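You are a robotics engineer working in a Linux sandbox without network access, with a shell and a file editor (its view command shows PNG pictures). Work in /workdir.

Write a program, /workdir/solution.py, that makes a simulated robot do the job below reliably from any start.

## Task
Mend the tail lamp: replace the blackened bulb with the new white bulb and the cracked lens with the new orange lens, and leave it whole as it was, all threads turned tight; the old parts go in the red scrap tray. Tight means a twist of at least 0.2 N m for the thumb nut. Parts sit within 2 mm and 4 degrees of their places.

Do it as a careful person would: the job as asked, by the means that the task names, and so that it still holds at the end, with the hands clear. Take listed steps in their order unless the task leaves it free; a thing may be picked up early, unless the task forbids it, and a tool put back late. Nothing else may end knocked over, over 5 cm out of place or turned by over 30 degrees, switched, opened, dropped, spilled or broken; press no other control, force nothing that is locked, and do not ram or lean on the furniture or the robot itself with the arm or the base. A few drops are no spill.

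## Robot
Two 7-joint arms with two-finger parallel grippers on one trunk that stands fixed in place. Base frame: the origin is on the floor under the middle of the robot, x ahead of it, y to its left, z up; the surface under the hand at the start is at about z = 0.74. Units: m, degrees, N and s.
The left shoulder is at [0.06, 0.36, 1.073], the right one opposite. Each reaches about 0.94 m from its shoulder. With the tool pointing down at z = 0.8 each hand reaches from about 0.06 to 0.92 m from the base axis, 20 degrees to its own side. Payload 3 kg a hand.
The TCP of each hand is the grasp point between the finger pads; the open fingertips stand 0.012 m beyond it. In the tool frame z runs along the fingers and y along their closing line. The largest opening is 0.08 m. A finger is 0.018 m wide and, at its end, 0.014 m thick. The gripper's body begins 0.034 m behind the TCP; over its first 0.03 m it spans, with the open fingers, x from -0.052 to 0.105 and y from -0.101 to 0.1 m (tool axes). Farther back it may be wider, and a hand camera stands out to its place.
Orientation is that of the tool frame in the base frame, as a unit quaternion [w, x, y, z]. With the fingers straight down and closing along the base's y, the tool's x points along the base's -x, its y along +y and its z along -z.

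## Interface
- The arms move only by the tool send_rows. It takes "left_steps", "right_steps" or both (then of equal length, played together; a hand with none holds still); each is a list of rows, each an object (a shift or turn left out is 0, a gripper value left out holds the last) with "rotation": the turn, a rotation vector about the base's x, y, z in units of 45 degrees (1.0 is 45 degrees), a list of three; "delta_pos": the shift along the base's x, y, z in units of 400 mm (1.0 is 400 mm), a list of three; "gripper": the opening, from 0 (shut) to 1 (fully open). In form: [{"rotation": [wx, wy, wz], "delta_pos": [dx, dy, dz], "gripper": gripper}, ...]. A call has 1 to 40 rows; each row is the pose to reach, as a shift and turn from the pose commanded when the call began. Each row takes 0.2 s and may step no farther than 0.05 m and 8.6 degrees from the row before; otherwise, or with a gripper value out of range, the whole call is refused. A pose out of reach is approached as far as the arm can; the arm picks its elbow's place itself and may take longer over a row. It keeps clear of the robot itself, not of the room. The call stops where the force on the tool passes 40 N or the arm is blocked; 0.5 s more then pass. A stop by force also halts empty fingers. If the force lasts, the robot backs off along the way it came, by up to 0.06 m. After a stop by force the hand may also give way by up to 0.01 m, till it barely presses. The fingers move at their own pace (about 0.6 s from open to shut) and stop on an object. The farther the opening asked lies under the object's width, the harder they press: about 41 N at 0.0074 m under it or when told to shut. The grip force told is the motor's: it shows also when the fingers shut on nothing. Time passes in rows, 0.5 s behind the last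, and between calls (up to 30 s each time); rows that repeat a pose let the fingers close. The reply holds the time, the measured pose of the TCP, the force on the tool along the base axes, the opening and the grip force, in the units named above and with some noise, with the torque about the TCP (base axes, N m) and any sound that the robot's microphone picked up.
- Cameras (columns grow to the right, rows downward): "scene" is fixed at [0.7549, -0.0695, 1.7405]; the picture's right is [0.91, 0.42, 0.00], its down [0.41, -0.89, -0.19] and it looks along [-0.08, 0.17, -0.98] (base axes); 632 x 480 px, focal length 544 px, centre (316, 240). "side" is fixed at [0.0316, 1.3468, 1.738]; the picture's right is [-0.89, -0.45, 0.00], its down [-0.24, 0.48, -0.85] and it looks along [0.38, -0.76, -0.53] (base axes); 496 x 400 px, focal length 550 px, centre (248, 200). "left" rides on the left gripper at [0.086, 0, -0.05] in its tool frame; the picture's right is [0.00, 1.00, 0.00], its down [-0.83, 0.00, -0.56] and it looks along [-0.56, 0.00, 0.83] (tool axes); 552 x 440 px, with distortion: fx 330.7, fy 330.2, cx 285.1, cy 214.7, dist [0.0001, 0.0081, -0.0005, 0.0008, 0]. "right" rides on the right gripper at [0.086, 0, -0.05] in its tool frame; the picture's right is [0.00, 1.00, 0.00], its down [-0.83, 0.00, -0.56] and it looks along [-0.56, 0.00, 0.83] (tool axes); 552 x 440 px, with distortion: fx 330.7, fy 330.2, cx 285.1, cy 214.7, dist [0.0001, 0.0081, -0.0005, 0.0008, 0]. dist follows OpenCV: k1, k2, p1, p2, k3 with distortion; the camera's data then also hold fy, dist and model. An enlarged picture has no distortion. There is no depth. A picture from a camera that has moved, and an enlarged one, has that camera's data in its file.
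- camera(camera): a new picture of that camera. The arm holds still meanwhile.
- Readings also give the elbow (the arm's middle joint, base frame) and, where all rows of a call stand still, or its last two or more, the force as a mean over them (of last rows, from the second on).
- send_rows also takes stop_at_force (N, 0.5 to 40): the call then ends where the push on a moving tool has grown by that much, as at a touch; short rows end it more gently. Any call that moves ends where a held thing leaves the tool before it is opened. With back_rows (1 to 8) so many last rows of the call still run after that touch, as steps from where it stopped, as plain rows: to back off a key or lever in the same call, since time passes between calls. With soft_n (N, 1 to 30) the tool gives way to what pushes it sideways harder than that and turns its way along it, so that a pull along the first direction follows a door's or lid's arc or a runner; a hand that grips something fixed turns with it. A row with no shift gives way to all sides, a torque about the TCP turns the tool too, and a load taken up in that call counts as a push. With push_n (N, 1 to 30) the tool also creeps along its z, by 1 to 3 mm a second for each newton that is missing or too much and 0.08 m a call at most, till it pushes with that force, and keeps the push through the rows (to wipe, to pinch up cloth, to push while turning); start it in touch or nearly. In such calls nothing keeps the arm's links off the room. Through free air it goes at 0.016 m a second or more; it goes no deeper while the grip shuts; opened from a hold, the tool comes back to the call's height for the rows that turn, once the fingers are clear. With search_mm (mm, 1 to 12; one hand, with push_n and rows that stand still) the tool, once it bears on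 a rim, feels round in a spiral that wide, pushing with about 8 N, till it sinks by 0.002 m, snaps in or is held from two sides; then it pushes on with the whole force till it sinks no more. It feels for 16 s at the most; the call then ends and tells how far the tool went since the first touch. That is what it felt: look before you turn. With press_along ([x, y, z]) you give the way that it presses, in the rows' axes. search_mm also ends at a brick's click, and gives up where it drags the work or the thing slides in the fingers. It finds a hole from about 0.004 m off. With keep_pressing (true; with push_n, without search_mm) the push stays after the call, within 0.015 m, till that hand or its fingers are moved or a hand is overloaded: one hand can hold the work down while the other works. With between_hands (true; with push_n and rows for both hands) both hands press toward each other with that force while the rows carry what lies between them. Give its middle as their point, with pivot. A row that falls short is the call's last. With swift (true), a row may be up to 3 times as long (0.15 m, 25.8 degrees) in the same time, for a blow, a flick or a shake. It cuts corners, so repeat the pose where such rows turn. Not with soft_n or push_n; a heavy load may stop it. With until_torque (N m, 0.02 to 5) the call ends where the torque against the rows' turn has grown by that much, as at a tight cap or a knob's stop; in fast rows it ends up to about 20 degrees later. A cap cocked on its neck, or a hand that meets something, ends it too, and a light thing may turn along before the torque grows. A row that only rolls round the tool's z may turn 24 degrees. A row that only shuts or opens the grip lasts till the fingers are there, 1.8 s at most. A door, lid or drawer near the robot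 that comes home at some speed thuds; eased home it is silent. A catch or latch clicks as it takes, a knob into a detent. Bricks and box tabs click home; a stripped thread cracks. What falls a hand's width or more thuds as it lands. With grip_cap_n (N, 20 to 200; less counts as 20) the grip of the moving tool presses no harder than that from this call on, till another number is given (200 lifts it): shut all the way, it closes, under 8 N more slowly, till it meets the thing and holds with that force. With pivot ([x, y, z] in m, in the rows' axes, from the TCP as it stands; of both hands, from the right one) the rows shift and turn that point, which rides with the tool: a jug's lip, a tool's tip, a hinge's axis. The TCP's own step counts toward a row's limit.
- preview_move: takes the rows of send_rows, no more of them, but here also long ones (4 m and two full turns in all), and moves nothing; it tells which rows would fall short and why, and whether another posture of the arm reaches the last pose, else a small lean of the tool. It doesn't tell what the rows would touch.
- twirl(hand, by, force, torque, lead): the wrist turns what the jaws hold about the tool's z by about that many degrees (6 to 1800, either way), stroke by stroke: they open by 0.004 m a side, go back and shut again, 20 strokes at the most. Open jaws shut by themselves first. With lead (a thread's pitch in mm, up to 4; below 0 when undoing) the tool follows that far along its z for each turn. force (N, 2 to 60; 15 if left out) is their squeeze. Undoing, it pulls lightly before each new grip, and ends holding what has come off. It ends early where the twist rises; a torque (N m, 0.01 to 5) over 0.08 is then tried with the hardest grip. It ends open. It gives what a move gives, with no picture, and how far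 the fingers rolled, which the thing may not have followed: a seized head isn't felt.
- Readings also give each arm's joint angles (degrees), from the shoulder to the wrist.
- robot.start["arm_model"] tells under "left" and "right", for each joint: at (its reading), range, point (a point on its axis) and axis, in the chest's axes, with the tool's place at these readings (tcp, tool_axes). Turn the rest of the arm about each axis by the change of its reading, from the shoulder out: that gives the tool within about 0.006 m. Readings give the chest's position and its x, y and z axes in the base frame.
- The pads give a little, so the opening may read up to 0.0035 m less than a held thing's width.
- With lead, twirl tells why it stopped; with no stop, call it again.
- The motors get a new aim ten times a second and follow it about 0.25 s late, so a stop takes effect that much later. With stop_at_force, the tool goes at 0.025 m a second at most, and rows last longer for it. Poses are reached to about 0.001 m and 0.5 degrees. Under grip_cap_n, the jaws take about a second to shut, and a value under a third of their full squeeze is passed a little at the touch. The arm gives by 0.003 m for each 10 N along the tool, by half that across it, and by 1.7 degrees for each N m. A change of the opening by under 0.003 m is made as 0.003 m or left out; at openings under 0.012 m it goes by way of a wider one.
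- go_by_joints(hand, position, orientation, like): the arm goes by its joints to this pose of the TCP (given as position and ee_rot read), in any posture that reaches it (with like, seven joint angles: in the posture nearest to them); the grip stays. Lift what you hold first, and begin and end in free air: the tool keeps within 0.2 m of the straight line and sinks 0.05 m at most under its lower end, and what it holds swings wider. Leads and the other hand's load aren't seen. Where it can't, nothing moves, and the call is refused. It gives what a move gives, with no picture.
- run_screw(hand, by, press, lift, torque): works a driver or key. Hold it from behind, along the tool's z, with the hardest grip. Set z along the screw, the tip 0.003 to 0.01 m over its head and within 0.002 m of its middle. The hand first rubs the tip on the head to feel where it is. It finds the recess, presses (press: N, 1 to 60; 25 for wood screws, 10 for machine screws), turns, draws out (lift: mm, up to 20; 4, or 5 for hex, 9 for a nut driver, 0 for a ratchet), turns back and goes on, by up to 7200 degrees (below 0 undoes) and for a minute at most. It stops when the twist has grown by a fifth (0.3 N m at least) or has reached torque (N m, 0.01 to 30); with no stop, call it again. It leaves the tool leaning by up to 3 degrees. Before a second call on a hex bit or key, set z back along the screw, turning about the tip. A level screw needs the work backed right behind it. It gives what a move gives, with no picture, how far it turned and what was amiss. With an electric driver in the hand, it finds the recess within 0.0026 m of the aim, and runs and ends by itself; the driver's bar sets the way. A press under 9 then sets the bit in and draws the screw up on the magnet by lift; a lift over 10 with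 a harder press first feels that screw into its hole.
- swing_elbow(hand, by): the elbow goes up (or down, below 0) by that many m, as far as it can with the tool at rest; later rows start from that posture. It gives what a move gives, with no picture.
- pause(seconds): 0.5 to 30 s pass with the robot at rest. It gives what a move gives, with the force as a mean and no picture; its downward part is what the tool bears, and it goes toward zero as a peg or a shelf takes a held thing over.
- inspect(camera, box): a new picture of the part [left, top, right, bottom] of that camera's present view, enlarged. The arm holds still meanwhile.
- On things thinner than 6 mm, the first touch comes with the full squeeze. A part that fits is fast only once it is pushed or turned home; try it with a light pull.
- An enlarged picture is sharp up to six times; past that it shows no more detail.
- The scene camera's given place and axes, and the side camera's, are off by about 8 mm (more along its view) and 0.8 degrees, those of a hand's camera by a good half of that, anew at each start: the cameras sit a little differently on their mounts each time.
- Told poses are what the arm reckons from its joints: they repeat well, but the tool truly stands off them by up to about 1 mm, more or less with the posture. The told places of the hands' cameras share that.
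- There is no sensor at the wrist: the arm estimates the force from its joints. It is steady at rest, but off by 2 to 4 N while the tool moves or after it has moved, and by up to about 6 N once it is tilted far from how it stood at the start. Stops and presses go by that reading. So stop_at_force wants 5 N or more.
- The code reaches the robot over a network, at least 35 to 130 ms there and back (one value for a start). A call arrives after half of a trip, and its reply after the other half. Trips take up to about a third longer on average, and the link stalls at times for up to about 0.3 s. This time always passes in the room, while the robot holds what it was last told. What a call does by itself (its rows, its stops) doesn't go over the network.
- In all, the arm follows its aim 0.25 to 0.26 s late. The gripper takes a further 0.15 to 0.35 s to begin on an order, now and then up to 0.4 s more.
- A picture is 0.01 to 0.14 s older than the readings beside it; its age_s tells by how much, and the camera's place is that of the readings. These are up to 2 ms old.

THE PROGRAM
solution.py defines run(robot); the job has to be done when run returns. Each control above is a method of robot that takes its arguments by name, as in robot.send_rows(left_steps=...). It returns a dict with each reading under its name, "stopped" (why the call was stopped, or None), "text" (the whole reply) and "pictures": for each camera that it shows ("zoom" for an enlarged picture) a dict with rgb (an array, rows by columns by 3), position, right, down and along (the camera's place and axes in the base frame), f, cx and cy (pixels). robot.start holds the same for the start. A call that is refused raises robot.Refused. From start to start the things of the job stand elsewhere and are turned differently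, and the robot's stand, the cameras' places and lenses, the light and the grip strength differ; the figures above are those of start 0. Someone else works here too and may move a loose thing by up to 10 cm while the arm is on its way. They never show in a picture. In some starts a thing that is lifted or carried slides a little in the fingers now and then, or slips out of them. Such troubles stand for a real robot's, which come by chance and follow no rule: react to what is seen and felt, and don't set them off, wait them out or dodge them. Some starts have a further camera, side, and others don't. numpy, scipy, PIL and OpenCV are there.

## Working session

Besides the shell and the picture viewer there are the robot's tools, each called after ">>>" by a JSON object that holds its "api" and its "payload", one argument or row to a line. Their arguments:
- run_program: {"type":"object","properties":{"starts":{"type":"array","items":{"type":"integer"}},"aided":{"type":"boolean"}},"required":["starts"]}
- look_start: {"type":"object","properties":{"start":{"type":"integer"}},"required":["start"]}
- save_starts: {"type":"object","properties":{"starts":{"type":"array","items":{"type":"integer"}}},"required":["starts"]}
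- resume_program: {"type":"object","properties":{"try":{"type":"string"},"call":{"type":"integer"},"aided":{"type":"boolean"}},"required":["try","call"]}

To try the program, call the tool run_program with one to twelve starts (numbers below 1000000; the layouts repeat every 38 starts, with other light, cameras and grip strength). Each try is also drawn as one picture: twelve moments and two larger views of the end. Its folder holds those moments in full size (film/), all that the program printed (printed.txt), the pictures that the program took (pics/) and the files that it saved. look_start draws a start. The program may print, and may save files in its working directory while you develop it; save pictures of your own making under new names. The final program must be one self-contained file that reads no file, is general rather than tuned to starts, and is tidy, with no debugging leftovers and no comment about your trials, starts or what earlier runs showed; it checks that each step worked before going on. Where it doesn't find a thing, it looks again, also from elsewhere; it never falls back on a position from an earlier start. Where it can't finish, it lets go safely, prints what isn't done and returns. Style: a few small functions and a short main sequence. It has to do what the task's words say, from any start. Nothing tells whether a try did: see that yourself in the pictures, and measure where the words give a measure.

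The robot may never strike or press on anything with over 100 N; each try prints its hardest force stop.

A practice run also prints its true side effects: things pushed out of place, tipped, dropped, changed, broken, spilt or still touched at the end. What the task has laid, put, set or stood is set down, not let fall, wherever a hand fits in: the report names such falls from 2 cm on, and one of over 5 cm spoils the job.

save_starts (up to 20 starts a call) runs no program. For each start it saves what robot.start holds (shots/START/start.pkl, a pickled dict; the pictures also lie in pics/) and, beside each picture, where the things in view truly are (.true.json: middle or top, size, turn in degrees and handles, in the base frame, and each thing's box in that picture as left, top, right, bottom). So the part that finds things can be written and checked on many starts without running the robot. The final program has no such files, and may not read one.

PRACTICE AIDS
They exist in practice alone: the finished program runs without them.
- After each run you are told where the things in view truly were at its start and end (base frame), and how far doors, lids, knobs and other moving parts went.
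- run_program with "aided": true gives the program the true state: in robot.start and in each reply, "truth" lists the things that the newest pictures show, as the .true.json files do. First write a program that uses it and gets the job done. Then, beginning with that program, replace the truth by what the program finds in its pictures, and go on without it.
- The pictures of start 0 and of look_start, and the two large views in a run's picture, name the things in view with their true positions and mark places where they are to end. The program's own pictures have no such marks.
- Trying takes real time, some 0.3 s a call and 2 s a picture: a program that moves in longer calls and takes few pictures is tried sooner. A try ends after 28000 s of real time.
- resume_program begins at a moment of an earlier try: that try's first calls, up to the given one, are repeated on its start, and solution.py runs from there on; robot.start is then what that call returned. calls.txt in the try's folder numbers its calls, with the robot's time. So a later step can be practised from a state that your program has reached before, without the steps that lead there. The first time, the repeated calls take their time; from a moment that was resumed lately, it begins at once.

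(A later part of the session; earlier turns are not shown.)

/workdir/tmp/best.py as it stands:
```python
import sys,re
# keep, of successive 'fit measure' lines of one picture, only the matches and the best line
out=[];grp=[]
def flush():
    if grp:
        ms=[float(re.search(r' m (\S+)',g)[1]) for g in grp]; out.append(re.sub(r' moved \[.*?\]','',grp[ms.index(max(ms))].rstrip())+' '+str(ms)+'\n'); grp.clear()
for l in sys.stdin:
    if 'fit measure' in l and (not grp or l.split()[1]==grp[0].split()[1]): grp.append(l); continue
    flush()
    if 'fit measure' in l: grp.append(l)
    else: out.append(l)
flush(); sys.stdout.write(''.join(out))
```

```bash
cd /workdir; cat dev/p5.py; cat dev/dbg.py
```

```text
# ---------------------------------------------------------------- the steps

STROKE, STROKE_LEAD, THREAD = 80.0, 0.00022, 0.006
LAMP_GRIP = 0.0315


def survey(bench):
    views = bench.look_round()
    bench.find_lamp(views)
    for hand in reversed(bench.hands):
        views += bench.calibrate(hand, views)
    bench.room.note(views, afresh=True)
    for hand, part in ((bench.right, bench.tray), (bench.left, bench.new_lens), (bench.left, bench.new_bulb)):
        if not any(measure([view for view in views if view.hand is seer], part) for seer in (hand, hand.other)):
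            bench.locate(hand, part)


def work_pose(bench):
    """The nearest pose of the lamp, by a free way, at which both hands can work on it."""
    room, lamp = bench.room, bench.lamp
    heights = np.maximum(bench.heights("lamp", bench.new_lens, bench.new_bulb), LOW * (room.inland < 0.01))
    heights[room.under(placed(LAMP_FOOT, lamp), 0.008)] = 0.0
    roomy, leaflet = ndimage.maximum_filter(heights, 7), ndimage.distance_transform_edt(heights < 0.06) * room.CELL
    shifts = grid(0.015 * np.arange(-18, 9), 0.015 * np.arange(-16, 17), [0.0])
    best, goal = 3.0, None
    for yaw in [lamp[3], *range(-114, -65, 8)]:
        turned, centres = wrap(yaw - lamp[3]), lamp[:3] + shifts
        moved = np.linalg.norm(shifts, axis=1) + 0.001 * abs(turned)
        costs = moved + 0.03 * (moved > 0) + 2 * (abs(wrap(yaw + 90)) > 27)
        for stage in np.linspace(0.125, 1, 8):
            foot = lamp[:3] + stage * shifts[:, None] + turn(lamp[3] + stage * turned).apply(LAMP_FOOT)
            costs += 20 * room.overlap(heights, foot)
        costs += 0.3 * room.overlap(roomy, foot) * (moved > 0)
        for x in (-STUD, STUD):
            nuts = centres + x * unit(yaw) + 0.05 * UP
            costs += bench.left.strain(nuts, yaw) + 10 * np.maximum(0.135 - leaflet[room.index(nuts)], 0)
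        costs += 0.5 * bench.right.strain(centres + SOCKET * unit(yaw) + 0.05 * UP, yaw + 180)
        if costs.min() < best:
            best, goal = costs.min(), pose_at(centres[costs.argmin()], yaw)
    if goal is None:
        raise Trouble("there is no room to work on the lamp")
    return goal


def slide_lamp(bench, goal):
    """Takes the lamp by its sides and slides it over the table."""
    hand, offsets = bench.left, np.array([0.0, -0.03, 0.03, -0.06, 0.06, -0.085])
    bench.see_lamp(hand)
    yaw, grips = hand.along(bench.lamp), grid(offsets, [0.0], [LAMP_GRIP])
    end_yaw, heights = yaw + wrap(goal[3] - bench.lamp[3]), bench.heights("lamp")
    at_end = placed(grips, goal)[:, None] + attitude(end_yaw).apply(hand_points(0.08))
    costs = abs(offsets) + 0.3 * hand.strain(placed(grips, goal), end_yaw) + 10 * bench.room.overlap(heights, at_end)
    point, _, _ = bench.plan(hand, placed(grips, bench.lamp), {(yaw, 0.0): costs}, 0.08, heights)
    grip = turn(-bench.lamp[3]).apply(point - bench.lamp[:3])
    bench.travel(hand, point + 0.06 * UP, yaw, opening=0.08)
    if not bench.track(bench.look(hand)):
        raise Trouble("the lamp has been moved")
    bench.lower(hand, placed(grip, bench.lamp), hand.along(bench.lamp), 0.0, "lamp")
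    hand.clasp("lamp", 0.064, 200, 0.005)
    hand.go(placed(grip, goal), end_yaw, step=0.005, stop_at_force=18)
    lamp_yaw = goal[3] + hand.stance[0] - end_yaw
    bench.lamp = pose_at(at(hand.pos - turn(lamp_yaw).apply(grip), TABLE), lamp_yaw)
    hand.let_go()
    hand.back_off(0.06)
    bench.see_lamp(hand)
    if not in_place(bench.lamp, goal):
        raise Trouble("the lamp didn't slide all the way")


def swept(bench, goal, margin):
    return bench.room.under(np.vstack([placed(LAMP_FOOT, pose) for pose in (bench.lamp, goal)]), margin)


def draw_lamp_near(bench):
    goal = work_pose(bench)
    if not in_place(bench.lamp, goal):
        bench.lamp_home = bench.lamp.copy() if bench.lamp_home is None else bench.lamp_home
        bench.reserved = swept(bench, goal, 0.025)
        for part in (bench.new_lens, bench.new_bulb):
            if part.place == "table" and bench.reserved[bench.room.index(part.outline())].any():
                bench.pick(bench.left, part)
                bench.park(bench.left)
        slide_lamp(bench, goal)
    bench.reserved, bench.work_place = False, bench.lamp.copy()


def strokes(hand, count, way, shut=0.021):
    """Turns a nut by short strokes, which keep the fingers off the lens beside it; way 1 undoes it."""
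    rows = []
    for done in range(count):
        before, after = (way * STROKE_LEAD * k * UP for k in (done, done + 1))
        turns = [way * angle * UP for angle in np.linspace(0, STROKE, 5)]
        rows += [(before, turns[0], shut)] + [(after, spin, shut) for spin in turns[1:]]
        rows += [(after, spin, 0.032) for spin in reversed(turns)]
    hand.send(rows, grip_cap_n=200)


def uncatch(hand, point, yaw):
    """A nut that has caught on the very start of its thread comes off only after a turn in."""
    hand.settle(point, yaw + STROKE / 2)
    strokes(hand, 4, -1)
    hand.settle(point - 4 * STROKE_LEAD * UP, yaw - STROKE / 2)
    for _ in range(2):
        strokes(hand, 4, 1)


def unscrew(bench, nut):
    hand, place = bench.left, nut.place
    if place not in ("lamp", "astray"):
        return
    bench.see_lamp(hand)
    yaw, _ = bench.reach_for(hand, nut, {(hand.along(bench.lamp), 0.0): 0.0})
    nut.pose[2] = TABLE + BEZEL_TOP + THREAD
    point = nut.pose[:3] + nut.grip * UP
    hand.grip(0.032)
    if place == "lamp":
        hand.settle(point - THREAD * UP, yaw - STROKE / 2)
        for shut in [0.017] + [0.021] * 7:
            strokes(hand, 4, 1, shut)
    for again in range(6):
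        if again or place == "astray":
            uncatch(hand, point, yaw)
        hand.settle(point, yaw)
        hand.take(nut, (yaw, 0.0))
        if hand.lifts_freely(0.004, 0.02):
            return bench.park(hand)
        nut.place, hand.load = place, None
        hand.go(point, yaw)
        hand.grip(0.032)
    raise Trouble("the thumb nut doesn't come off")


def take_off_bezel(bench):
    if bench.bezel.place == "lamp":
        bench.see_lamp(bench.left)
        bench.pick(bench.left, bench.bezel)
        bench.park(bench.left)


def scrap(bench, part):
    tray, hand = bench.tray, bench.user(part)
    if part.place == "tray":
        return
    bench.locate(hand, tray)
    if part.place == "lamp":
        bench.see_lamp(hand)
    bench.hand_over(part)
    bench.pick(hand, part)
    offsets = grid(np.linspace(-0.045, 0.045, 13), np.linspace(-0.024, 0.024, 7), [TRAY_FLOOR])
    costs = abs(abs(offsets[:, 0]) - 0.035)
    stances = {(hand.bearing(tray.pose), lean): costs + 0.03 + 0.001 * lean for lean in (10, 18)}
    stances.update(ranked(tray.pose[3] + np.array([0, 180, 90, -90]), hand.load_stance[1], costs))
    bench.set_down(hand, placed(offsets, tray.pose), stances, bench.heights())
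    if not bench.in_tray(part):
        part.lose(part.pose)
        raise Trouble(f"the {part.name} isn't in the tray")


def loosen_bulb(bench):
    """The left hand pulls the old bulb out of its catch while the right hand holds the lamp down."""
    left, right, bulb = bench.left, bench.right, bench.old_bulb
    if left.askew > 30:
        left.retire()
    view = bench.see_lamp(left)
    if share([view], "dark", placed(disc(0.009, 0.0) + bulb.seat, bench.lamp)) < 0.2:
        raise Trouble("the bulb under the cracked lens isn't the blackened one")
    yaw, lean = bench.reach_for(left, bulb, {(bench.lamp[3], 22.0): 0.0}, above=0.002)
    left.clasp(bulb.name, bulb.width, 35)
    start = left.pos
    right.go(bench.on_lamp(0.14, 0, 0.17), yaw + 180, 22, opening=0.0, grip_cap_n=30)
    right.go(bench.on_lamp(0.003, 0, LENS_TOP + 0.026), yaw + 180, 22, step=0.02, stop_at_force=10)
    if abs(right.feel_for(TABLE + LENS_TOP + 0.0145, 0.004)) > 0.004:
        raise Trouble("the right hand doesn't rest on the lamp")
    right.press(24, 0.003)
    before = left.push
    for _ in range(8):
        heard = left.shift(0.002 * UP, hold=1).get("heard")
        free = bool(heard) or (left.pos[2] > start[2] + 0.005 and left.push > before - 4)
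        if free:
            break
    left.go(start + 0.003 * free * UP, yaw, lean)
    left.let_go()
    right.shift(0.025 * UP, 0.008)
    right.go(bench.on_lamp(0.14, 0, 0.17), yaw + 180, 22)
    left.back_off()
    if not free:
        raise Trouble("the blackened bulb doesn't come out")


def fit_bulb(bench):
    hand, bulb = bench.left, bench.new_bulb
    hand.heard = ""
    point, yaw = bench.offer(bulb, 0.016), hand.along(bench.lamp)
    for k in range(9):
        if hand.pos[2] > point[2] + 0.009:
            hand.go(at(hand.pos, point[2] + 0.02), yaw)
            hand.settle(point + (0.0014 + 0.00012 * k) * unit(yaw + 180 + 137 * k) + 0.02 * UP, yaw)
            hand.touch_down(0.024)
    if hand.pos[2] > point[2] + 0.009:
        raise Trouble("the new bulb doesn't find its socket")
    hand.shift(hand.press(32, 0.0015) * 0.0004 * UP)
    if "snap" not in hand.heard:
        raise Trouble("the new bulb doesn't snap home")
    bench.release(bulb)


def fit_lens(bench):
    if bench.feel_in(bench.new_lens, 0.006) > 0.0025:
        raise Trouble("the new lens doesn't go into its seat")
    bench.release(bench.new_lens)
    bench.feel_seated(bench.new_lens)


def fit_bezel(bench):
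    hand, point = bench.left, bench.offer(bench.bezel, 0.024)
    for _ in range(3):
        if hand.pos[2] > point[2] + 0.0025:
            hand.wriggle(hand.along(bench.lamp))
            hand.touch_down(hand.pos[2] - point[2] + 0.004)
    if hand.pos[2] > point[2] + 0.0025:
        raise Trouble("the bezel doesn't go down over the studs")
    bench.release(bench.bezel)


def tighten(hand, point, yaw):
    """One slow stroke with the hardest grip; tells whether the twist rose at once."""
    hand.settle(point, yaw + STROKE / 2)
    hand.clasp("thumb nut", 0.0242, 200)
    rows = [(np.zeros(3), -angle * UP, None) for angle in np.linspace(5, STROKE, 16)]
    stopped = hand.send(rows, until_torque=0.36)["stopped"]
    turned = wrap(yaw + STROKE / 2 - hand.stance[0])
    hand.grip(0.032)
    return "torque" in (stopped or "") and turned < 30


def screw_on(bench, nut):
    hand = bench.left
    unscrew(bench, nut)
    if bench.feel_in(nut, 0.014) > THREAD + 0.003:
        raise Trouble("the thumb nut doesn't find its stud")
    nut.place, hand.load = "lamp", None
    point, yaw = at(hand.pos, TABLE + BEZEL_TOP + nut.grip), hand.along(bench.lamp)
    hand.grip(0.032)
    hand.settle(point + THREAD * UP, yaw + STROKE / 2)
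    for _ in range(6):
        strokes(hand, 4, -1)
    tight = any(tighten(hand, point, yaw) and tighten(hand, point, yaw) for _ in range(16))
    hand.settle(point, yaw)
    hand.back_off()
    bench.feel_seated(nut)
    if not tight:
        raise Trouble("the thumb nut doesn't get tight")


def put_lamp_back(bench):
    bench.work_place, home = None, bench.lamp_home
    if home is not None and not (swept(bench, home, 0.0) & bench.room.under(bench.tray.outline())).any():
        slide_lamp(bench, home)


def clear_hands(bench):
    bench.free_hands()
    for hand in bench.hands:
        hand.retire()


def attempt(bench, task, step, *arguments):
    """Does a step, starting it afresh after trouble; tells whether it got done."""
    for again in range(7):
        try:
            if step is not clear_hands:
                if again:
                    bench.recover()
                if bench.work_place is not None and not in_place(bench.lamp, bench.work_place, 0.03, 12):
                    draw_lamp_near(bench)
            step(bench, *arguments)
            return True
        except Exception as trouble:
            print(f"Trying to {task}: {trouble}")
    return False


def run(robot):
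    bench = Bench(robot)
    steps = [("find the things", survey),
             ("bring the lamp within reach", draw_lamp_near),
             *(("undo a thumb nut", unscrew, nut) for nut in bench.nuts),
             ("take off the bezel", take_off_bezel),
             ("scrap the cracked lens", scrap, bench.old_lens),
             ("loosen the blackened bulb", loosen_bulb),
             ("scrap the blackened bulb", scrap, bench.old_bulb),
             ("fit the new bulb", fit_bulb),
             ("fit the new lens", fit_lens),
             ("put the bezel back", fit_bezel),
             *(("screw a thumb nut tight", screw_on, nut) for nut in bench.nuts),
             ("put the lamp back", put_lamp_back)]
    while steps and attempt(bench, *steps[0]):
        steps.pop(0)
    attempt(bench, "clear the hands", clear_hands)
    print("Not done: " + "; ".join(step[0] for step in steps) if steps else "The tail lamp is mended.")


# ================================================================ development logging
import sys as _sys, time as _time, pickle as _pickle
np.set_printoptions(precision=4, suppress=True, linewidth=220)
_S = {'truth': {}, 'pic': 0, 'bench': None, 'n': 0}
def _t(): return '%6.1f' % _S['bench'].left.readings['time']
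def _truth(reply):
    for t in reply.get('truth') or []:
        if 'centre' in t:
            k = t['name']
            if 'nut' in k:
                _S['truth'].setdefault('nuts', []); _S['truth']['nuts'] = [x for x in reply['truth'] if 'nut' in x['name'] and 'centre' in x]
            else: _S['truth'][k] = t
_send = Hand.send
def send(self, rows, **o):
    who = _sys._getframe(1); names = []
    while who and len(names) < 4: names.append(who.f_code.co_name); who = who.f_back
    names = [n for n in names if n not in ('follow', 'send', 'send2')][:3]
    try:
        r = _send(self, rows, **o); return r
    finally:
        r = self.readings
        st = (r.get('stopped') or '')
        if st or o or names[0] not in ('go', 'travel') or 'short' in r['text']:
            print(_t(), '#%d' % _S['n'], self.name[0], '<'.join(names), self.pos, np.round(self.stance, 1), 'F', r[self.name + '_force'], 'Tz', r[self.name + '_ft_torque'][2], 'w', self.opening, 'j3 %d' % r[self.name + '_joint angles'][2],
              st[:70], [l for l in r['text'].split('\n') if l.startswith(('heard', 'the left tool went')) or 'short' in l] or '')
Hand.send = send
_picture = Hand.picture
def picture(self):
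    r = self.robot.camera(camera=self.name); _truth(r)
    _S.setdefault('log', []).append(dict(n=_S['n'], hand=self.name, pos=self.pos, quat=self.rot.as_quat(), w=self.opening, mount=self.mount.copy(), gain=self.gain, truth=r.get('truth'),
        lamp=_S['bench'].lamp, places=[(p.place, p.pose, p.shapes.index(p.shape)) for p in _S['bench'].parts], load=None if self.load is None else (_S['bench'].parts.index(self.load), self.hang, self.load_turn.as_quat())))
    _pickle.dump(_S['log'], open('log.pkl', 'wb'))
    if self.load is not None:
        ts = [t for t in r.get('truth') or [] if t['name'] == _TN.get(self.load.name, self.load.name) and 'centre' in t]
        if ts:
            t = min(ts, key=lambda t: np.linalg.norm(t['centre'] - self.pos))
            print(_t(), '   held', self.load.name, 'true offset', np.round(1000 * self.rot.inv().apply(t['centre'] - self.pos), 1), 'hang', np.round(self.hang * 1000, 1), 'yaw', t['yaw'], round(self.stance[0]), 'tilt', t['tilt'])
    return r['pictures'][self.name]
Hand.picture = picture
_fit = fit
def fit(views, solids, pose, slack, *a, **k):
    out = _fit(views, solids, pose, slack, *a, **k)
    fr = _sys._getframe(1)
    if fr.f_code.co_name in ('best_fit', 'search_lamp'): return out
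    return _note(fr, pose, out, a)
_best = best_fit
def best_fit(views, shape, pose):
    out = _best(views, shape, pose); _note(_sys._getframe(1), pose, (out[0], None, out[1]), ()); return out
_TN = {'lamp': 'tail lamp body', 'new lens': 'orange lens', 'new bulb': 'white bulb', 'bezel': 'chrome bezel', 'scrap tray': 'red scrap tray'}
def _note(fr, pose, out, a):
    who = fr.f_code.co_name
    part = fr.f_locals.get('part'); name = part.name if part else 'lamp'
    tn = {'lamp': 'tail lamp body', 'new lens': 'orange lens', 'new bulb': 'white bulb', 'bezel': 'chrome bezel', 'scrap tray': 'red scrap tray'}.get(name, name)
    t = _S['truth'].get(tn)
    if 'nut' in tn and _S['truth'].get('nuts'): t = min(_S['truth']['nuts'], key=lambda t: apart(t['centre'], out[0]))
    print(_t(), '#%d' % _S['n'], '   fit', who, name, out[0][:3], np.round(out[0][3:], 1), 'm %.2f' % out[2], 'moved', np.round((out[0] - pose)[:3] * 1000, 1),
          ('ERR', np.round((out[0][:2] - t['centre'][:2]) * 1000, 1).tolist(), t['centre'][2], t['yaw'], t['tilt']) if t else '', out[1] if a else '')
    return out
_init = Bench.__init__
class _Counted:
    def __init__(s, robot): s._r = robot; s.start = dict(robot.start); s.Refused = robot.Refused
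    def __getattr__(s, k):
        f = getattr(s._r, k)
        def g(**o):
            _S['calls'] += 1; r = f(**o); _S['n'] = _S['calls']
            if k == 'go_by_joints': print(_t(), '#%d' % _S['n'], 'by joints', o['hand'], _S['bench'].left.readings[o['hand'] + '_joint angles'], '->', r[o['hand'] + '_joint angles'], r['stopped'])
            return r
        return g
_S['calls'] = 0
def init(self, robot):
    robot = _Counted(robot)
    if 'resume' in _S:
        _S['calls'] = _S['resume_call']; robot.start = robot.pause(seconds=0.5)
    _init(self, robot); _S['bench'] = self
    if 'resume' in _S:
        s = _pickle.loads(_S['resume']); _S['skip'] = s['step']
        self.room.bare = np.unpackbits(s['room'])[:self.room.bare.size].reshape(self.room.SIZE).astype(bool); self.lamp, self.lamp_home = s['lamp'], s['home']; self.work_place = s['lamp'].copy() if s['step'] > 1 else None
        for p, (place, pose, lying) in zip(self.parts + [self.tray], s['parts']): p.place, p.pose, p.shape = place, pose, p.shapes[int(lying)]
        for h, (gain, mount) in zip(self.hands, s['hands']): h.gain, h.mount = gain, mount
Bench.__init__ = init
_attempt = attempt
def attempt(bench, task, step, *a):
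    print('=====', _t(), '#%d' % _S['n'], step.__name__, [getattr(x, 'name', x) for x in a])
    n = _S['n'] = _S['calls']
    robots = [h.robot for h in bench.hands]
    state = dict(room=np.packbits(bench.room.bare), lamp=bench.lamp, home=bench.lamp_home, parts=[(p.place, p.pose, p.shapes.index(p.shape)) for p in bench.parts + [bench.tray]],
                 hands=[(h.gain, h.mount) for h in bench.hands], step=_S.get('step', 0))
    _pickle.dump(state, open('state_%02d_%d.pkl' % (state['step'], n), 'wb'))
    _S['step'] = state['step'] + 1
    if _S['step'] > _S.get('last', 99) + 1 and step.__name__ != 'clear_hands': return False
    if _S['step'] <= _S.get('skip', 0): return True
    return _attempt(bench, task, step, *a)
import builtins as _b
def print(*a, **k):
    with open('log.txt', 'a') as f:
        _b.print(*a, file=f)
        if isinstance(a[0], str) and a[0].startswith(('Trying', 'FORCED', 'Not done', 'The tail')): _b.print(*a)
        if isinstance(a[0], str) and a[0].startswith('Trying') and not isinstance(_sys.exc_info()[1], Trouble):
            import traceback; _b.print('CRASH', traceback.format_exc(), file=f); _b.print('CRASH')
_plan = Bench.plan
def plan(self, hand, spots, stances, opening, heights):
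    im = np.uint8(np.clip(heights * 2500, 0, 255))[::-1, ::-1]
    try:
        r = _plan(self, hand, spots, stances, opening, heights); print(_t(), '   plan', _sys._getframe(1).f_code.co_name, r[0], round(r[1], 1), r[2]); return r
    except Trouble:
        cv2.imwrite('heights%d.png' % _S['n'], im); raise
Bench.plan = plan
_wp = work_pose
def work_pose(bench):
    cv2.imwrite('heights.png', np.uint8(np.clip(bench.heights() * 2500, 0, 255))[::-1, ::-1])
    g = _wp(bench); print('   work pose', bench.lamp, '->', g); return g
```

```bash
cd /workdir; cat tmp/lg.sh; echo; awk '/===== .*fit_lens/,/===== .*screw_on/' runs/044_start1521/log.txt | python3 tmp/best.py | cut -c1-230 | head -90
```

```text
#!/bin/sh
# lg.sh RUN FROM TO : compact log between two patterns
sed -n "/$2/,/$3/p" /workdir/runs/$1/log.txt | sed 's/  */ /g; s/stopped in row/STOP/; s/the force on the tool changed by as muc.*/touch/' | cut -c1-${4:-190}

=====  568.6 #262 fit_lens []
 570.1 #264    fit track lamp [0.6196 0.0896 0.74  ] [-458.5    0.     0. ] m 0.91 moved [0.3 0.  0. ] ('ERR', [1.6, 0.6], 0.766, -99.0, 0) 
 570.1    plan reach_for [0.5293 0.3193 0.765 ] -458.5 0
 572.5 #266    fit measure new lens [0.5299 0.3196 0.74  ] [0. 0. 0.] m 0.91 ('ERR', [0.9, 0.6], 0.76, 11.0, 0) [0.91]
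 575.0 #267 l go<lower<reach_for [0.5296 0.3192 0.7682] [-98.6   0.1] F [0.5, 2.1, 1.2] Tz -0.01 w 0.0623 j3 14  
 578.2 #269 l grip<clasp<take [0.5303 0.3198 0.7646] [-98.1   0.1] F [0.0, 1.9, 0.7] Tz -0.02 w 0.0437 j3 14  
 579.0 #270 l shift<pick<fetch [0.5301 0.3201 0.7896] [-98.1   0.1] F [1.4, 0.8, -0.9] Tz -0.14 w 0.0437 j3 17  
 581.2    held new lens true offset [-2.   0.5  4.5] hang [-0.2 -0.  24.6] yaw 11.0 -99 tilt 1
 581.2 #272    fit check_hold new lens [0.6301 0.1497 0.8169] [-98.5   0.2  -0. ] m 0.86 moved [ 1.2 -1.1 -0. ] ('ERR', [1.1, 0.7], 0.837, 11.0, 1) 
 581.2 #272    fit track lamp [0.6196 0.0891 0.74  ] [-458.5    0.     0. ] m 0.84 moved [ 0.  -0.5  0. ] ('ERR', [1.6, 0.1], 0.766, -99.0, 0) 
 586.9 #277 l go<offer<feel_in [0.6281 0.1515 0.7979] [-98.4   0.2] F [1.0, 0.4, 2.5] Tz 0.05 w 0.0437 j3 20  
 590.8 #281 l shift<touch_down<offer [0.6278 0.1528 0.793 ] [-98.5   0.2] F [0.8, 0.3, 1.7] Tz 0.02 w 0.0437 j3 19 stopped in row 5 (left hand): the force on the tool changed by as much 
 594.2 #282 l feel_in<fit_lens<attempt [0.6271 0.152  0.7868] [-98.5   0.3] F [1.2, 0.1, 2.7] Tz 0.17 w 0.0437 j3 19 stopped in row 3 (left hand): it sank and bears again, or is held from ['the left tool went since the first touch
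 595.3 #283 l grip<let_go<release [0.627  0.152  0.7867] [-98.4   0.3] F [1.2, 0.0, 2.1] Tz 0.16 w 0.0598 j3 19  
 597.1 #284 l shift<back_off<release [0.6275 0.1507 0.8314] [-98.5   0.3] F [0.8, 1.0, 0.2] Tz -0.03 w 0.0598 j3 22  
 600.2 #285 l grip<feel_seated<fit_lens [0.6275 0.1512 0.8314] [-98.4   0.2] F [1.0, 0.8, 0.7] Tz 0.0 w 0.0 j3 22  
 605.9 #290 l shift<touch_down<feel_for [0.6287 0.1501 0.815 ] [-98.4   0.2] F [1.6, 0.7, 2.0] Tz 0.07 w 0.0 j3 21 stopped in row 10 (left hand): the force on the tool changed by as muc 
 606.7 #291 l shift<feel_seated<fit_lens [0.6287 0.1502 0.8152] [-98.4   0.2] F [1.3, 1.3, 1.2] Tz -0.05 w 0.0 j3 21 stopped in row 2 (left hand): the force on the tool passed its limit a 
Trying to fit the new lens: the left hand was stopped: stopped in row 2 (left hand): the force on the tool passed its limit at 40 N (the readings are from after the stop); the commanded pose is now the measured one
 608.3 #292 r grip<let_go<free_hands [ 0.3985 -0.4209  1.0393] [-0.2 -0.2] F [0.3, 0.4, 0.3] Tz 0.19 w 0.0798 j3 -14  
 609.4 #293 l grip<let_go<free_hands [0.6287 0.1502 0.8152] [-98.4   0.2] F [1.2, 1.3, 1.4] Tz -0.05 w 0.0161 j3 21  
 610.4 #294 l shift<back_off<free_hands [0.6282 0.1507 0.8598] [-98.4   0.2] F [0.7, 0.7, 0.6] Tz 0.04 w 0.0161 j3 23  
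 612.1 #296    fit track lamp [0.6194 0.0895 0.74  ] [-458.4    0.     0. ] m 0.84 moved [-0.2  0.4  0. ] ('ERR', [1.4, 0.5], 0.766, -99.0, 0) 
 612.1    plan reach_for [0.6284 0.1509 0.787 ] -458.4 0.0
 613.4 #298    fit track lamp [0.6192 0.0897 0.74  ] [-458.4    0.     0. ] m 0.84 moved [-0.2  0.1  0. ] ('ERR', [1.2, 0.7], 0.766, -99.0, 0) 
 616.0 #299 l go<lower<reach_for [0.6279 0.1508 0.789 ] [-98.3   0. ] F [0.6, 0.1, 1.1] Tz -0.07 w 0.0619 j3 19  
 618.8 #301 l grip<clasp<take [0.6282 0.1507 0.7874] [-98.3  -0. ] F [0.8, 0.3, 0.9] Tz -0.06 w 0.0437 j3 19  
 620.6 #302 l shift<pick<fetch [0.6284 0.1515 0.8068] [-98.3   0. ] F [0.5, 0.8, -0.7] Tz -0.09 w 0.0437 j3 20  
 621.4 #303 l shift<pick<fetch [0.6286 0.1509 0.8318] [-98.4   0. ] F [1.4, 0.4, 0.2] Tz 0.1 w 0.0437 j3 22  
 622.5    held new lens true offset [-0.8 -0.5  5.4] hang [ 0.3 -0.  25.4] yaw 11.0 -98 tilt 0
 622.5 #305    fit check_hold new lens [0.6293 0.1505 0.8142] [-98.4  -0.2   0.4] m 0.87 moved [ 0.6 -0.5  0.2] ('ERR', [1.3, 0.5], 0.834, 11.0, 0) 
 622.5 #305    fit track lamp [0.6194 0.0893 0.74  ] [-458.4    0.     0. ] m 0.84 moved [ 0.2 -0.3  0. ] ('ERR', [1.4, 0.3], 0.766, -99.0, 0) 
 627.3 #309 l go<offer<feel_in [0.6281 0.1506 0.7985] [-98.3  -0.2] F [1.3, 1.4, 1.0] Tz -0.03 w 0.0437 j3 20  
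 631.8 #313 l shift<touch_down<offer [0.6276 0.1502 0.7878] [-98.1   0.1] F [-0.1, 1.3, 0.9] Tz 0.23 w 0.0437 j3 19 stopped in row 8 (left hand): the force on the tool changed by as much 
 632.8 #314 l grip<let_go<release [0.6275 0.1502 0.7877] [-98.1   0.1] F [-0.1, 1.6, 0.9] Tz 0.21 w 0.0598 j3 19  
 633.7 #315 l shift<back_off<release [0.6272 0.1512 0.8323] [-98.    0.3] F [0.4, 0.8, -1.1] Tz -0.02 w 0.0598 j3 22  
 636.9 #316 l grip<feel_seated<fit_lens [0.6272 0.151  0.8324] [-98.4   0.3] F [0.6, 0.9, -0.9] Tz 0.01 w 0.0 j3 22  
 642.5 #321 l shift<touch_down<feel_for [0.6284 0.1505 0.815 ] [-98.4   0.3] F [1.2, 1.0, 2.1] Tz 0.06 w 0.0 j3 21 stopped in row 10 (left hand): the force on the tool changed by as muc 
 643.4 #322 l shift<feel_seated<fit_lens [0.628  0.1509 0.8445] [-98.4   0.3] F [1.0, 1.6, 0.1] Tz -0.12 w 0.0 j3 23  
=====  643.4 #322 fit_bezel []
 644.6 #324    fit track lamp [0.6194 0.0893 0.74  ] [-458.4    0.     0. ] m 0.87 moved [ 0. -0.  0.] ('ERR', [1.4, 0.3], 0.766, -99.0, 0) 
 644.6    plan hook_clear [0.5703 0.5046 0.755 ] -458.3 0.0
 644.6    plan reach_for [0.5703 0.5046 0.7538] -458.3 0.0
 648.1 #326    fit measure bezel [0.5713 0.5034 0.74  ] [80.9  0.   0. ] m 0.98 ('ERR', [1.3, 0.4], 0.745, -99.0, 0) [0.98]
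 653.0 #330 l go<lower<reach_for [0.5715 0.5033 0.7553] [-99.1   0.1] F [-0.1, 0.7, 1.8] Tz -0.03 w 0.0749 j3 11  
 655.4 #332 l grip<clasp<take [0.5714 0.5034 0.7542] [-99.2  -0.4] F [-0.7, -0.1, 1.3] Tz 0.0 w 0.0567 j3 11  
 656.2 #333 l shift<pick<fetch [0.5709 0.5038 0.7793] [-99.2  -0.2] F [0.7, 0.4, -3.0] Tz 0.0 w 0.0567 j3 13  
 659.8    held bezel true offset [-0.8 -0.3  9.2] hang [-0.1 -0.  14.2] yaw -99.0 -99 tilt 1
 659.8 #335    fit check_hold bezel [0.5417 0.1009 0.8132] [-98.9  -0.4  -0.3] m 0.93 moved [1.2 0.2 0.2] ('ERR', [1.7, 0.9], 0.818, -99.0, 1) 
 659.8 #335    fit track lamp [0.6201 0.0886 0.74  ] [-458.4    0.     0. ] m 0.78 moved [ 0.7 -0.7  0. ] ('ERR', [2.1, -0.4], 0.766, -99.0, 0) 
 662.4 #337 l go<offer<fit_bezel [0.6189 0.0892 0.8103] [-98.3   0.3] F [0.6, 0.0, 0.0] Tz -0.01 w 0.0563 j3 20  
 668.3 #341 l shift<touch_down<offer [0.6177 0.0886 0.7863] [-98.3  -0.1] F [-0.1, 0.7, -0.2] Tz 0.01 w 0.0563 j3 18 stopped in row 15 (left hand): the force on the tool changed by as muc 
 673.3 #342 l wriggle<fit_bezel<attempt [0.6174 0.0906 0.7861] [-98.3   0.4] F [-1.7, -0.3, 5.1] Tz -0.1 w 0.0563 j3 18  
 678.2 #343 l wriggle<fit_bezel<attempt [0.6168 0.0905 0.7856] [-98.4   0.5] F [6.1, 3.0, 4.9] Tz -0.17 w 0.0563 j3 18  
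 683.2 #344 l wriggle<fit_bezel<attempt [0.6178 0.0881 0.7854] [-98.4   0.3] F [-2.3, 7.2, 8.5] Tz -0.13 w 0.0563 j3 18  
 688.2 #345 l wriggle<fit_bezel<attempt [0.6169 0.0882 0.7853] [-98.4   0.4] F [0.9, 1.0, 4.9] Tz -0.02 w 0.0563 j3 18  
 689.3 #346 l shift<touch_down<fit_bezel [0.6168 0.0884 0.7853] [-98.3   0.4] F [0.1, 1.6, 0.3] Tz -0.03 w 0.0563 j3 18 stopped in row 3 (left hand): the force on the tool changed by as much 
 694.2 #347 l wriggle<fit_bezel<attempt [0.6172 0.0902 0.7853] [-98.5  -0.2] F [-3.0, -1.9, 6.8] Tz 0.04 w 0.0563 j3 18  
 699.2 #348 l wriggle<fit_bezel<attempt [0.6162 0.0903 0.7855] [-98.5  -0. ] F [7.7, 1.9, 3.8] Tz -0.16 w 0.0563 j3 18  
 704.2 #349 l wriggle<fit_bezel<attempt [0.6178 0.0878 0.7853] [-98.6  -0.2] F [-2.6, 5.5, 7.4] Tz -0.04 w 0.0563 j3 18  
 709.1 #350 l wriggle<fit_bezel<attempt [0.6176 0.0881 0.7853] [-98.6  -0.2] F [0.8, -0.4, 5.6] Tz 0.11 w 0.0563 j3 18  
 710.1 #351 l shift<touch_down<fit_bezel [0.6174 0.0882 0.7852] [-98.5  -0.1] F [0.5, 1.1, -0.6] Tz 0.07 w 0.0563 j3 18 stopped in row 2 (left hand): the force on the tool changed by as much 
 715.1 #352 l wriggle<fit_bezel<attempt [0.6174 0.0897 0.7852] [-98.6  -0.2] F [-2.1, -1.1, 5.4] Tz 0.13 w 0.0563 j3 18  
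 720.1 #353 l wriggle<fit_bezel<attempt [0.6159 0.0896 0.7852] [-98.6  -0.1] F [5.9, 2.7, 3.9] Tz -0.25 w 0.0563 j3 18  
 725.0 #354 l wriggle<fit_bezel<attempt [0.6179 0.0876 0.785 ] [-98.5  -0.2] F [-1.8, 5.6, 6.6] Tz -0.21 w 0.0563 j3 18  
 730.0 #355 l wriggle<fit_bezel<attempt [0.6176 0.088  0.7849] [-98.6  -0.2] F [0.0, -0.3, 5.9] Tz -0.18 w 0.0563 j3 18  
 731.0 #356 l shift<touch_down<fit_bezel [0.6174 0.0884 0.7853] [-98.5  -0.1] F [0.4, 1.5, -0.6] Tz -0.05 w 0.0563 j3 18 stopped in row 2 (left hand): the force on the tool changed by as much 
Trying to put the bezel back: the bezel doesn't go down over the studs
 731.7 #357 r grip<let_go<free_hands [ 0.3985 -0.4208  1.0393] [-0.2 -0.2] F [-0.5, -0.2, -0.3] Tz 0.09 w 0.0798 j3 -14  
 732.7 #358 l shift<back_off<free_hands [0.6168 0.0891 0.8293] [-98.5  -0.1] F [1.3, 1.0, -2.2] Tz 0.05 w 0.0563 j3 21  
 732.7    plan set_down [0.569  0.3994 0.7541] -433.4 0.0
 737.8 #360 l go<set_down<park [0.5694 0.399  0.7625] [-73.7   0.2] F [0.2, 1.6, -0.3] Tz 0.09 w 0.0563 j3 10  
 739.5 #361 l shift<touch_down<feel_for [0.5695 0.3993 0.7567] [-73.7   0.2] F [-0.2, 2.3, 2.6] Tz 0.11 w 0.0563 j3 9 stopped in row 6 (left hand): the force on the tool changed by as much 
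 740.7 #362 l grip<let_go<set_down [0.5694 0.3993 0.7567] [-73.7   0.2] F [0.3, 1.4, 1.0] Tz 0.05 w 0.0724 j3 9  
 741.6 #363 l shift<back_off<set_down [0.5692 0.3991 0.8015] [-73.7   0.2] F [0.9, 1.9, -0.3] Tz -0.12 w 0.0724 j3 12  
 745.0 #365    fit track lamp [0.6179 0.0889 0.74  ] [-458.4    0.     0. ] m 0.87 moved [-1.4 -0.4  0. ] ('ERR', [0.9, 0.9], 0.766, -99.0, 0) 
 745.0    plan hook_clear [0.5705 0.3999 0.755 ] -433.4 0.0
 745.0    plan reach_for [0.5705 0.3999 0.7538] -433.4 0.0
 747.7 #367    fit measure bezel [0.5707 0.4    0.74  ] [106.3   0.    0. ] m 0.99 ('ERR', [1.7, 2.0], 0.745, -74.0, 0) [0.99]
 752.6 #371 l go<lower<reach_for [0.5701 0.3992 0.7561] [-73.4  -0. ] F [0.1, 1.9, 1.7] Tz 0.04 w 0.0738 j3 9  
 755.0 #373 l grip<clasp<take [0.5707 0.4008 0.7543] [-73.4  -0. ] F [0.4, 1.2, 1.4] Tz 0.1 w 0.0567 j3 9  
 755.9 #374 l shift<pick<fetch [0.5703 0.4011 0.7793] [-73.4  -0. ] F [-0.1, 0.9, -1.7] Tz -0.04 w 0.0567 j3 10  
 758.9    held bezel true offset [-2.   0.6 11.9] hang [-0.7 -0.  14.3] yaw -99.0 -99 tilt 0
 758.9 #376    fit check_hold bezel [0.5398 0.1001 0.8105] [-98.8   0.3   0.1] m 0.89 moved [ 1.2 -0.2 -2.1] ('ERR', [0.8, 1.1], 0.815, -99.0, 0) 
 758.9 #376    fit track lamp [0.6189 0.0883 0.74  ] [-458.6    0.     0. ] m 0.82 moved [ 1.  -0.7  0. ] ('ERR', [1.9, 0.3], 0.766, -99.0, 0) 
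 763.8 #381 l go<offer<fit_bezel [0.6174 0.0891 0.8134] [-98.2   0.1] F [0.3, 0.5, -0.3] Tz 0.01 w 0.0563 j3 20  
 770.1 #385 l shift<touch_down<offer [0.6171 0.0902 0.7854] [-98.2  -0. ] F [0.3, -0.2, -0.8] Tz 0.13 w 0.0563 j3 19 stopped in row 17 (left hand): the force on the tool changed by as muc 
 771.2 #386 l grip<let_go<release [0.6173 0.0902 0.7855] [-98.2  -0. ] F [0.5, 0.0, 1.5] Tz 0.14 w 0.0724 j3 19  
 772.2 #387 l shift<back_off<release [0.6167 0.0905 0.8309] [-98.2  -0. ] F [-0.5, 0.7, 0.0] Tz -0.13 w 0.0724 j3 21  
=====  772.2 #387 screw_on ['thumb nut']
```

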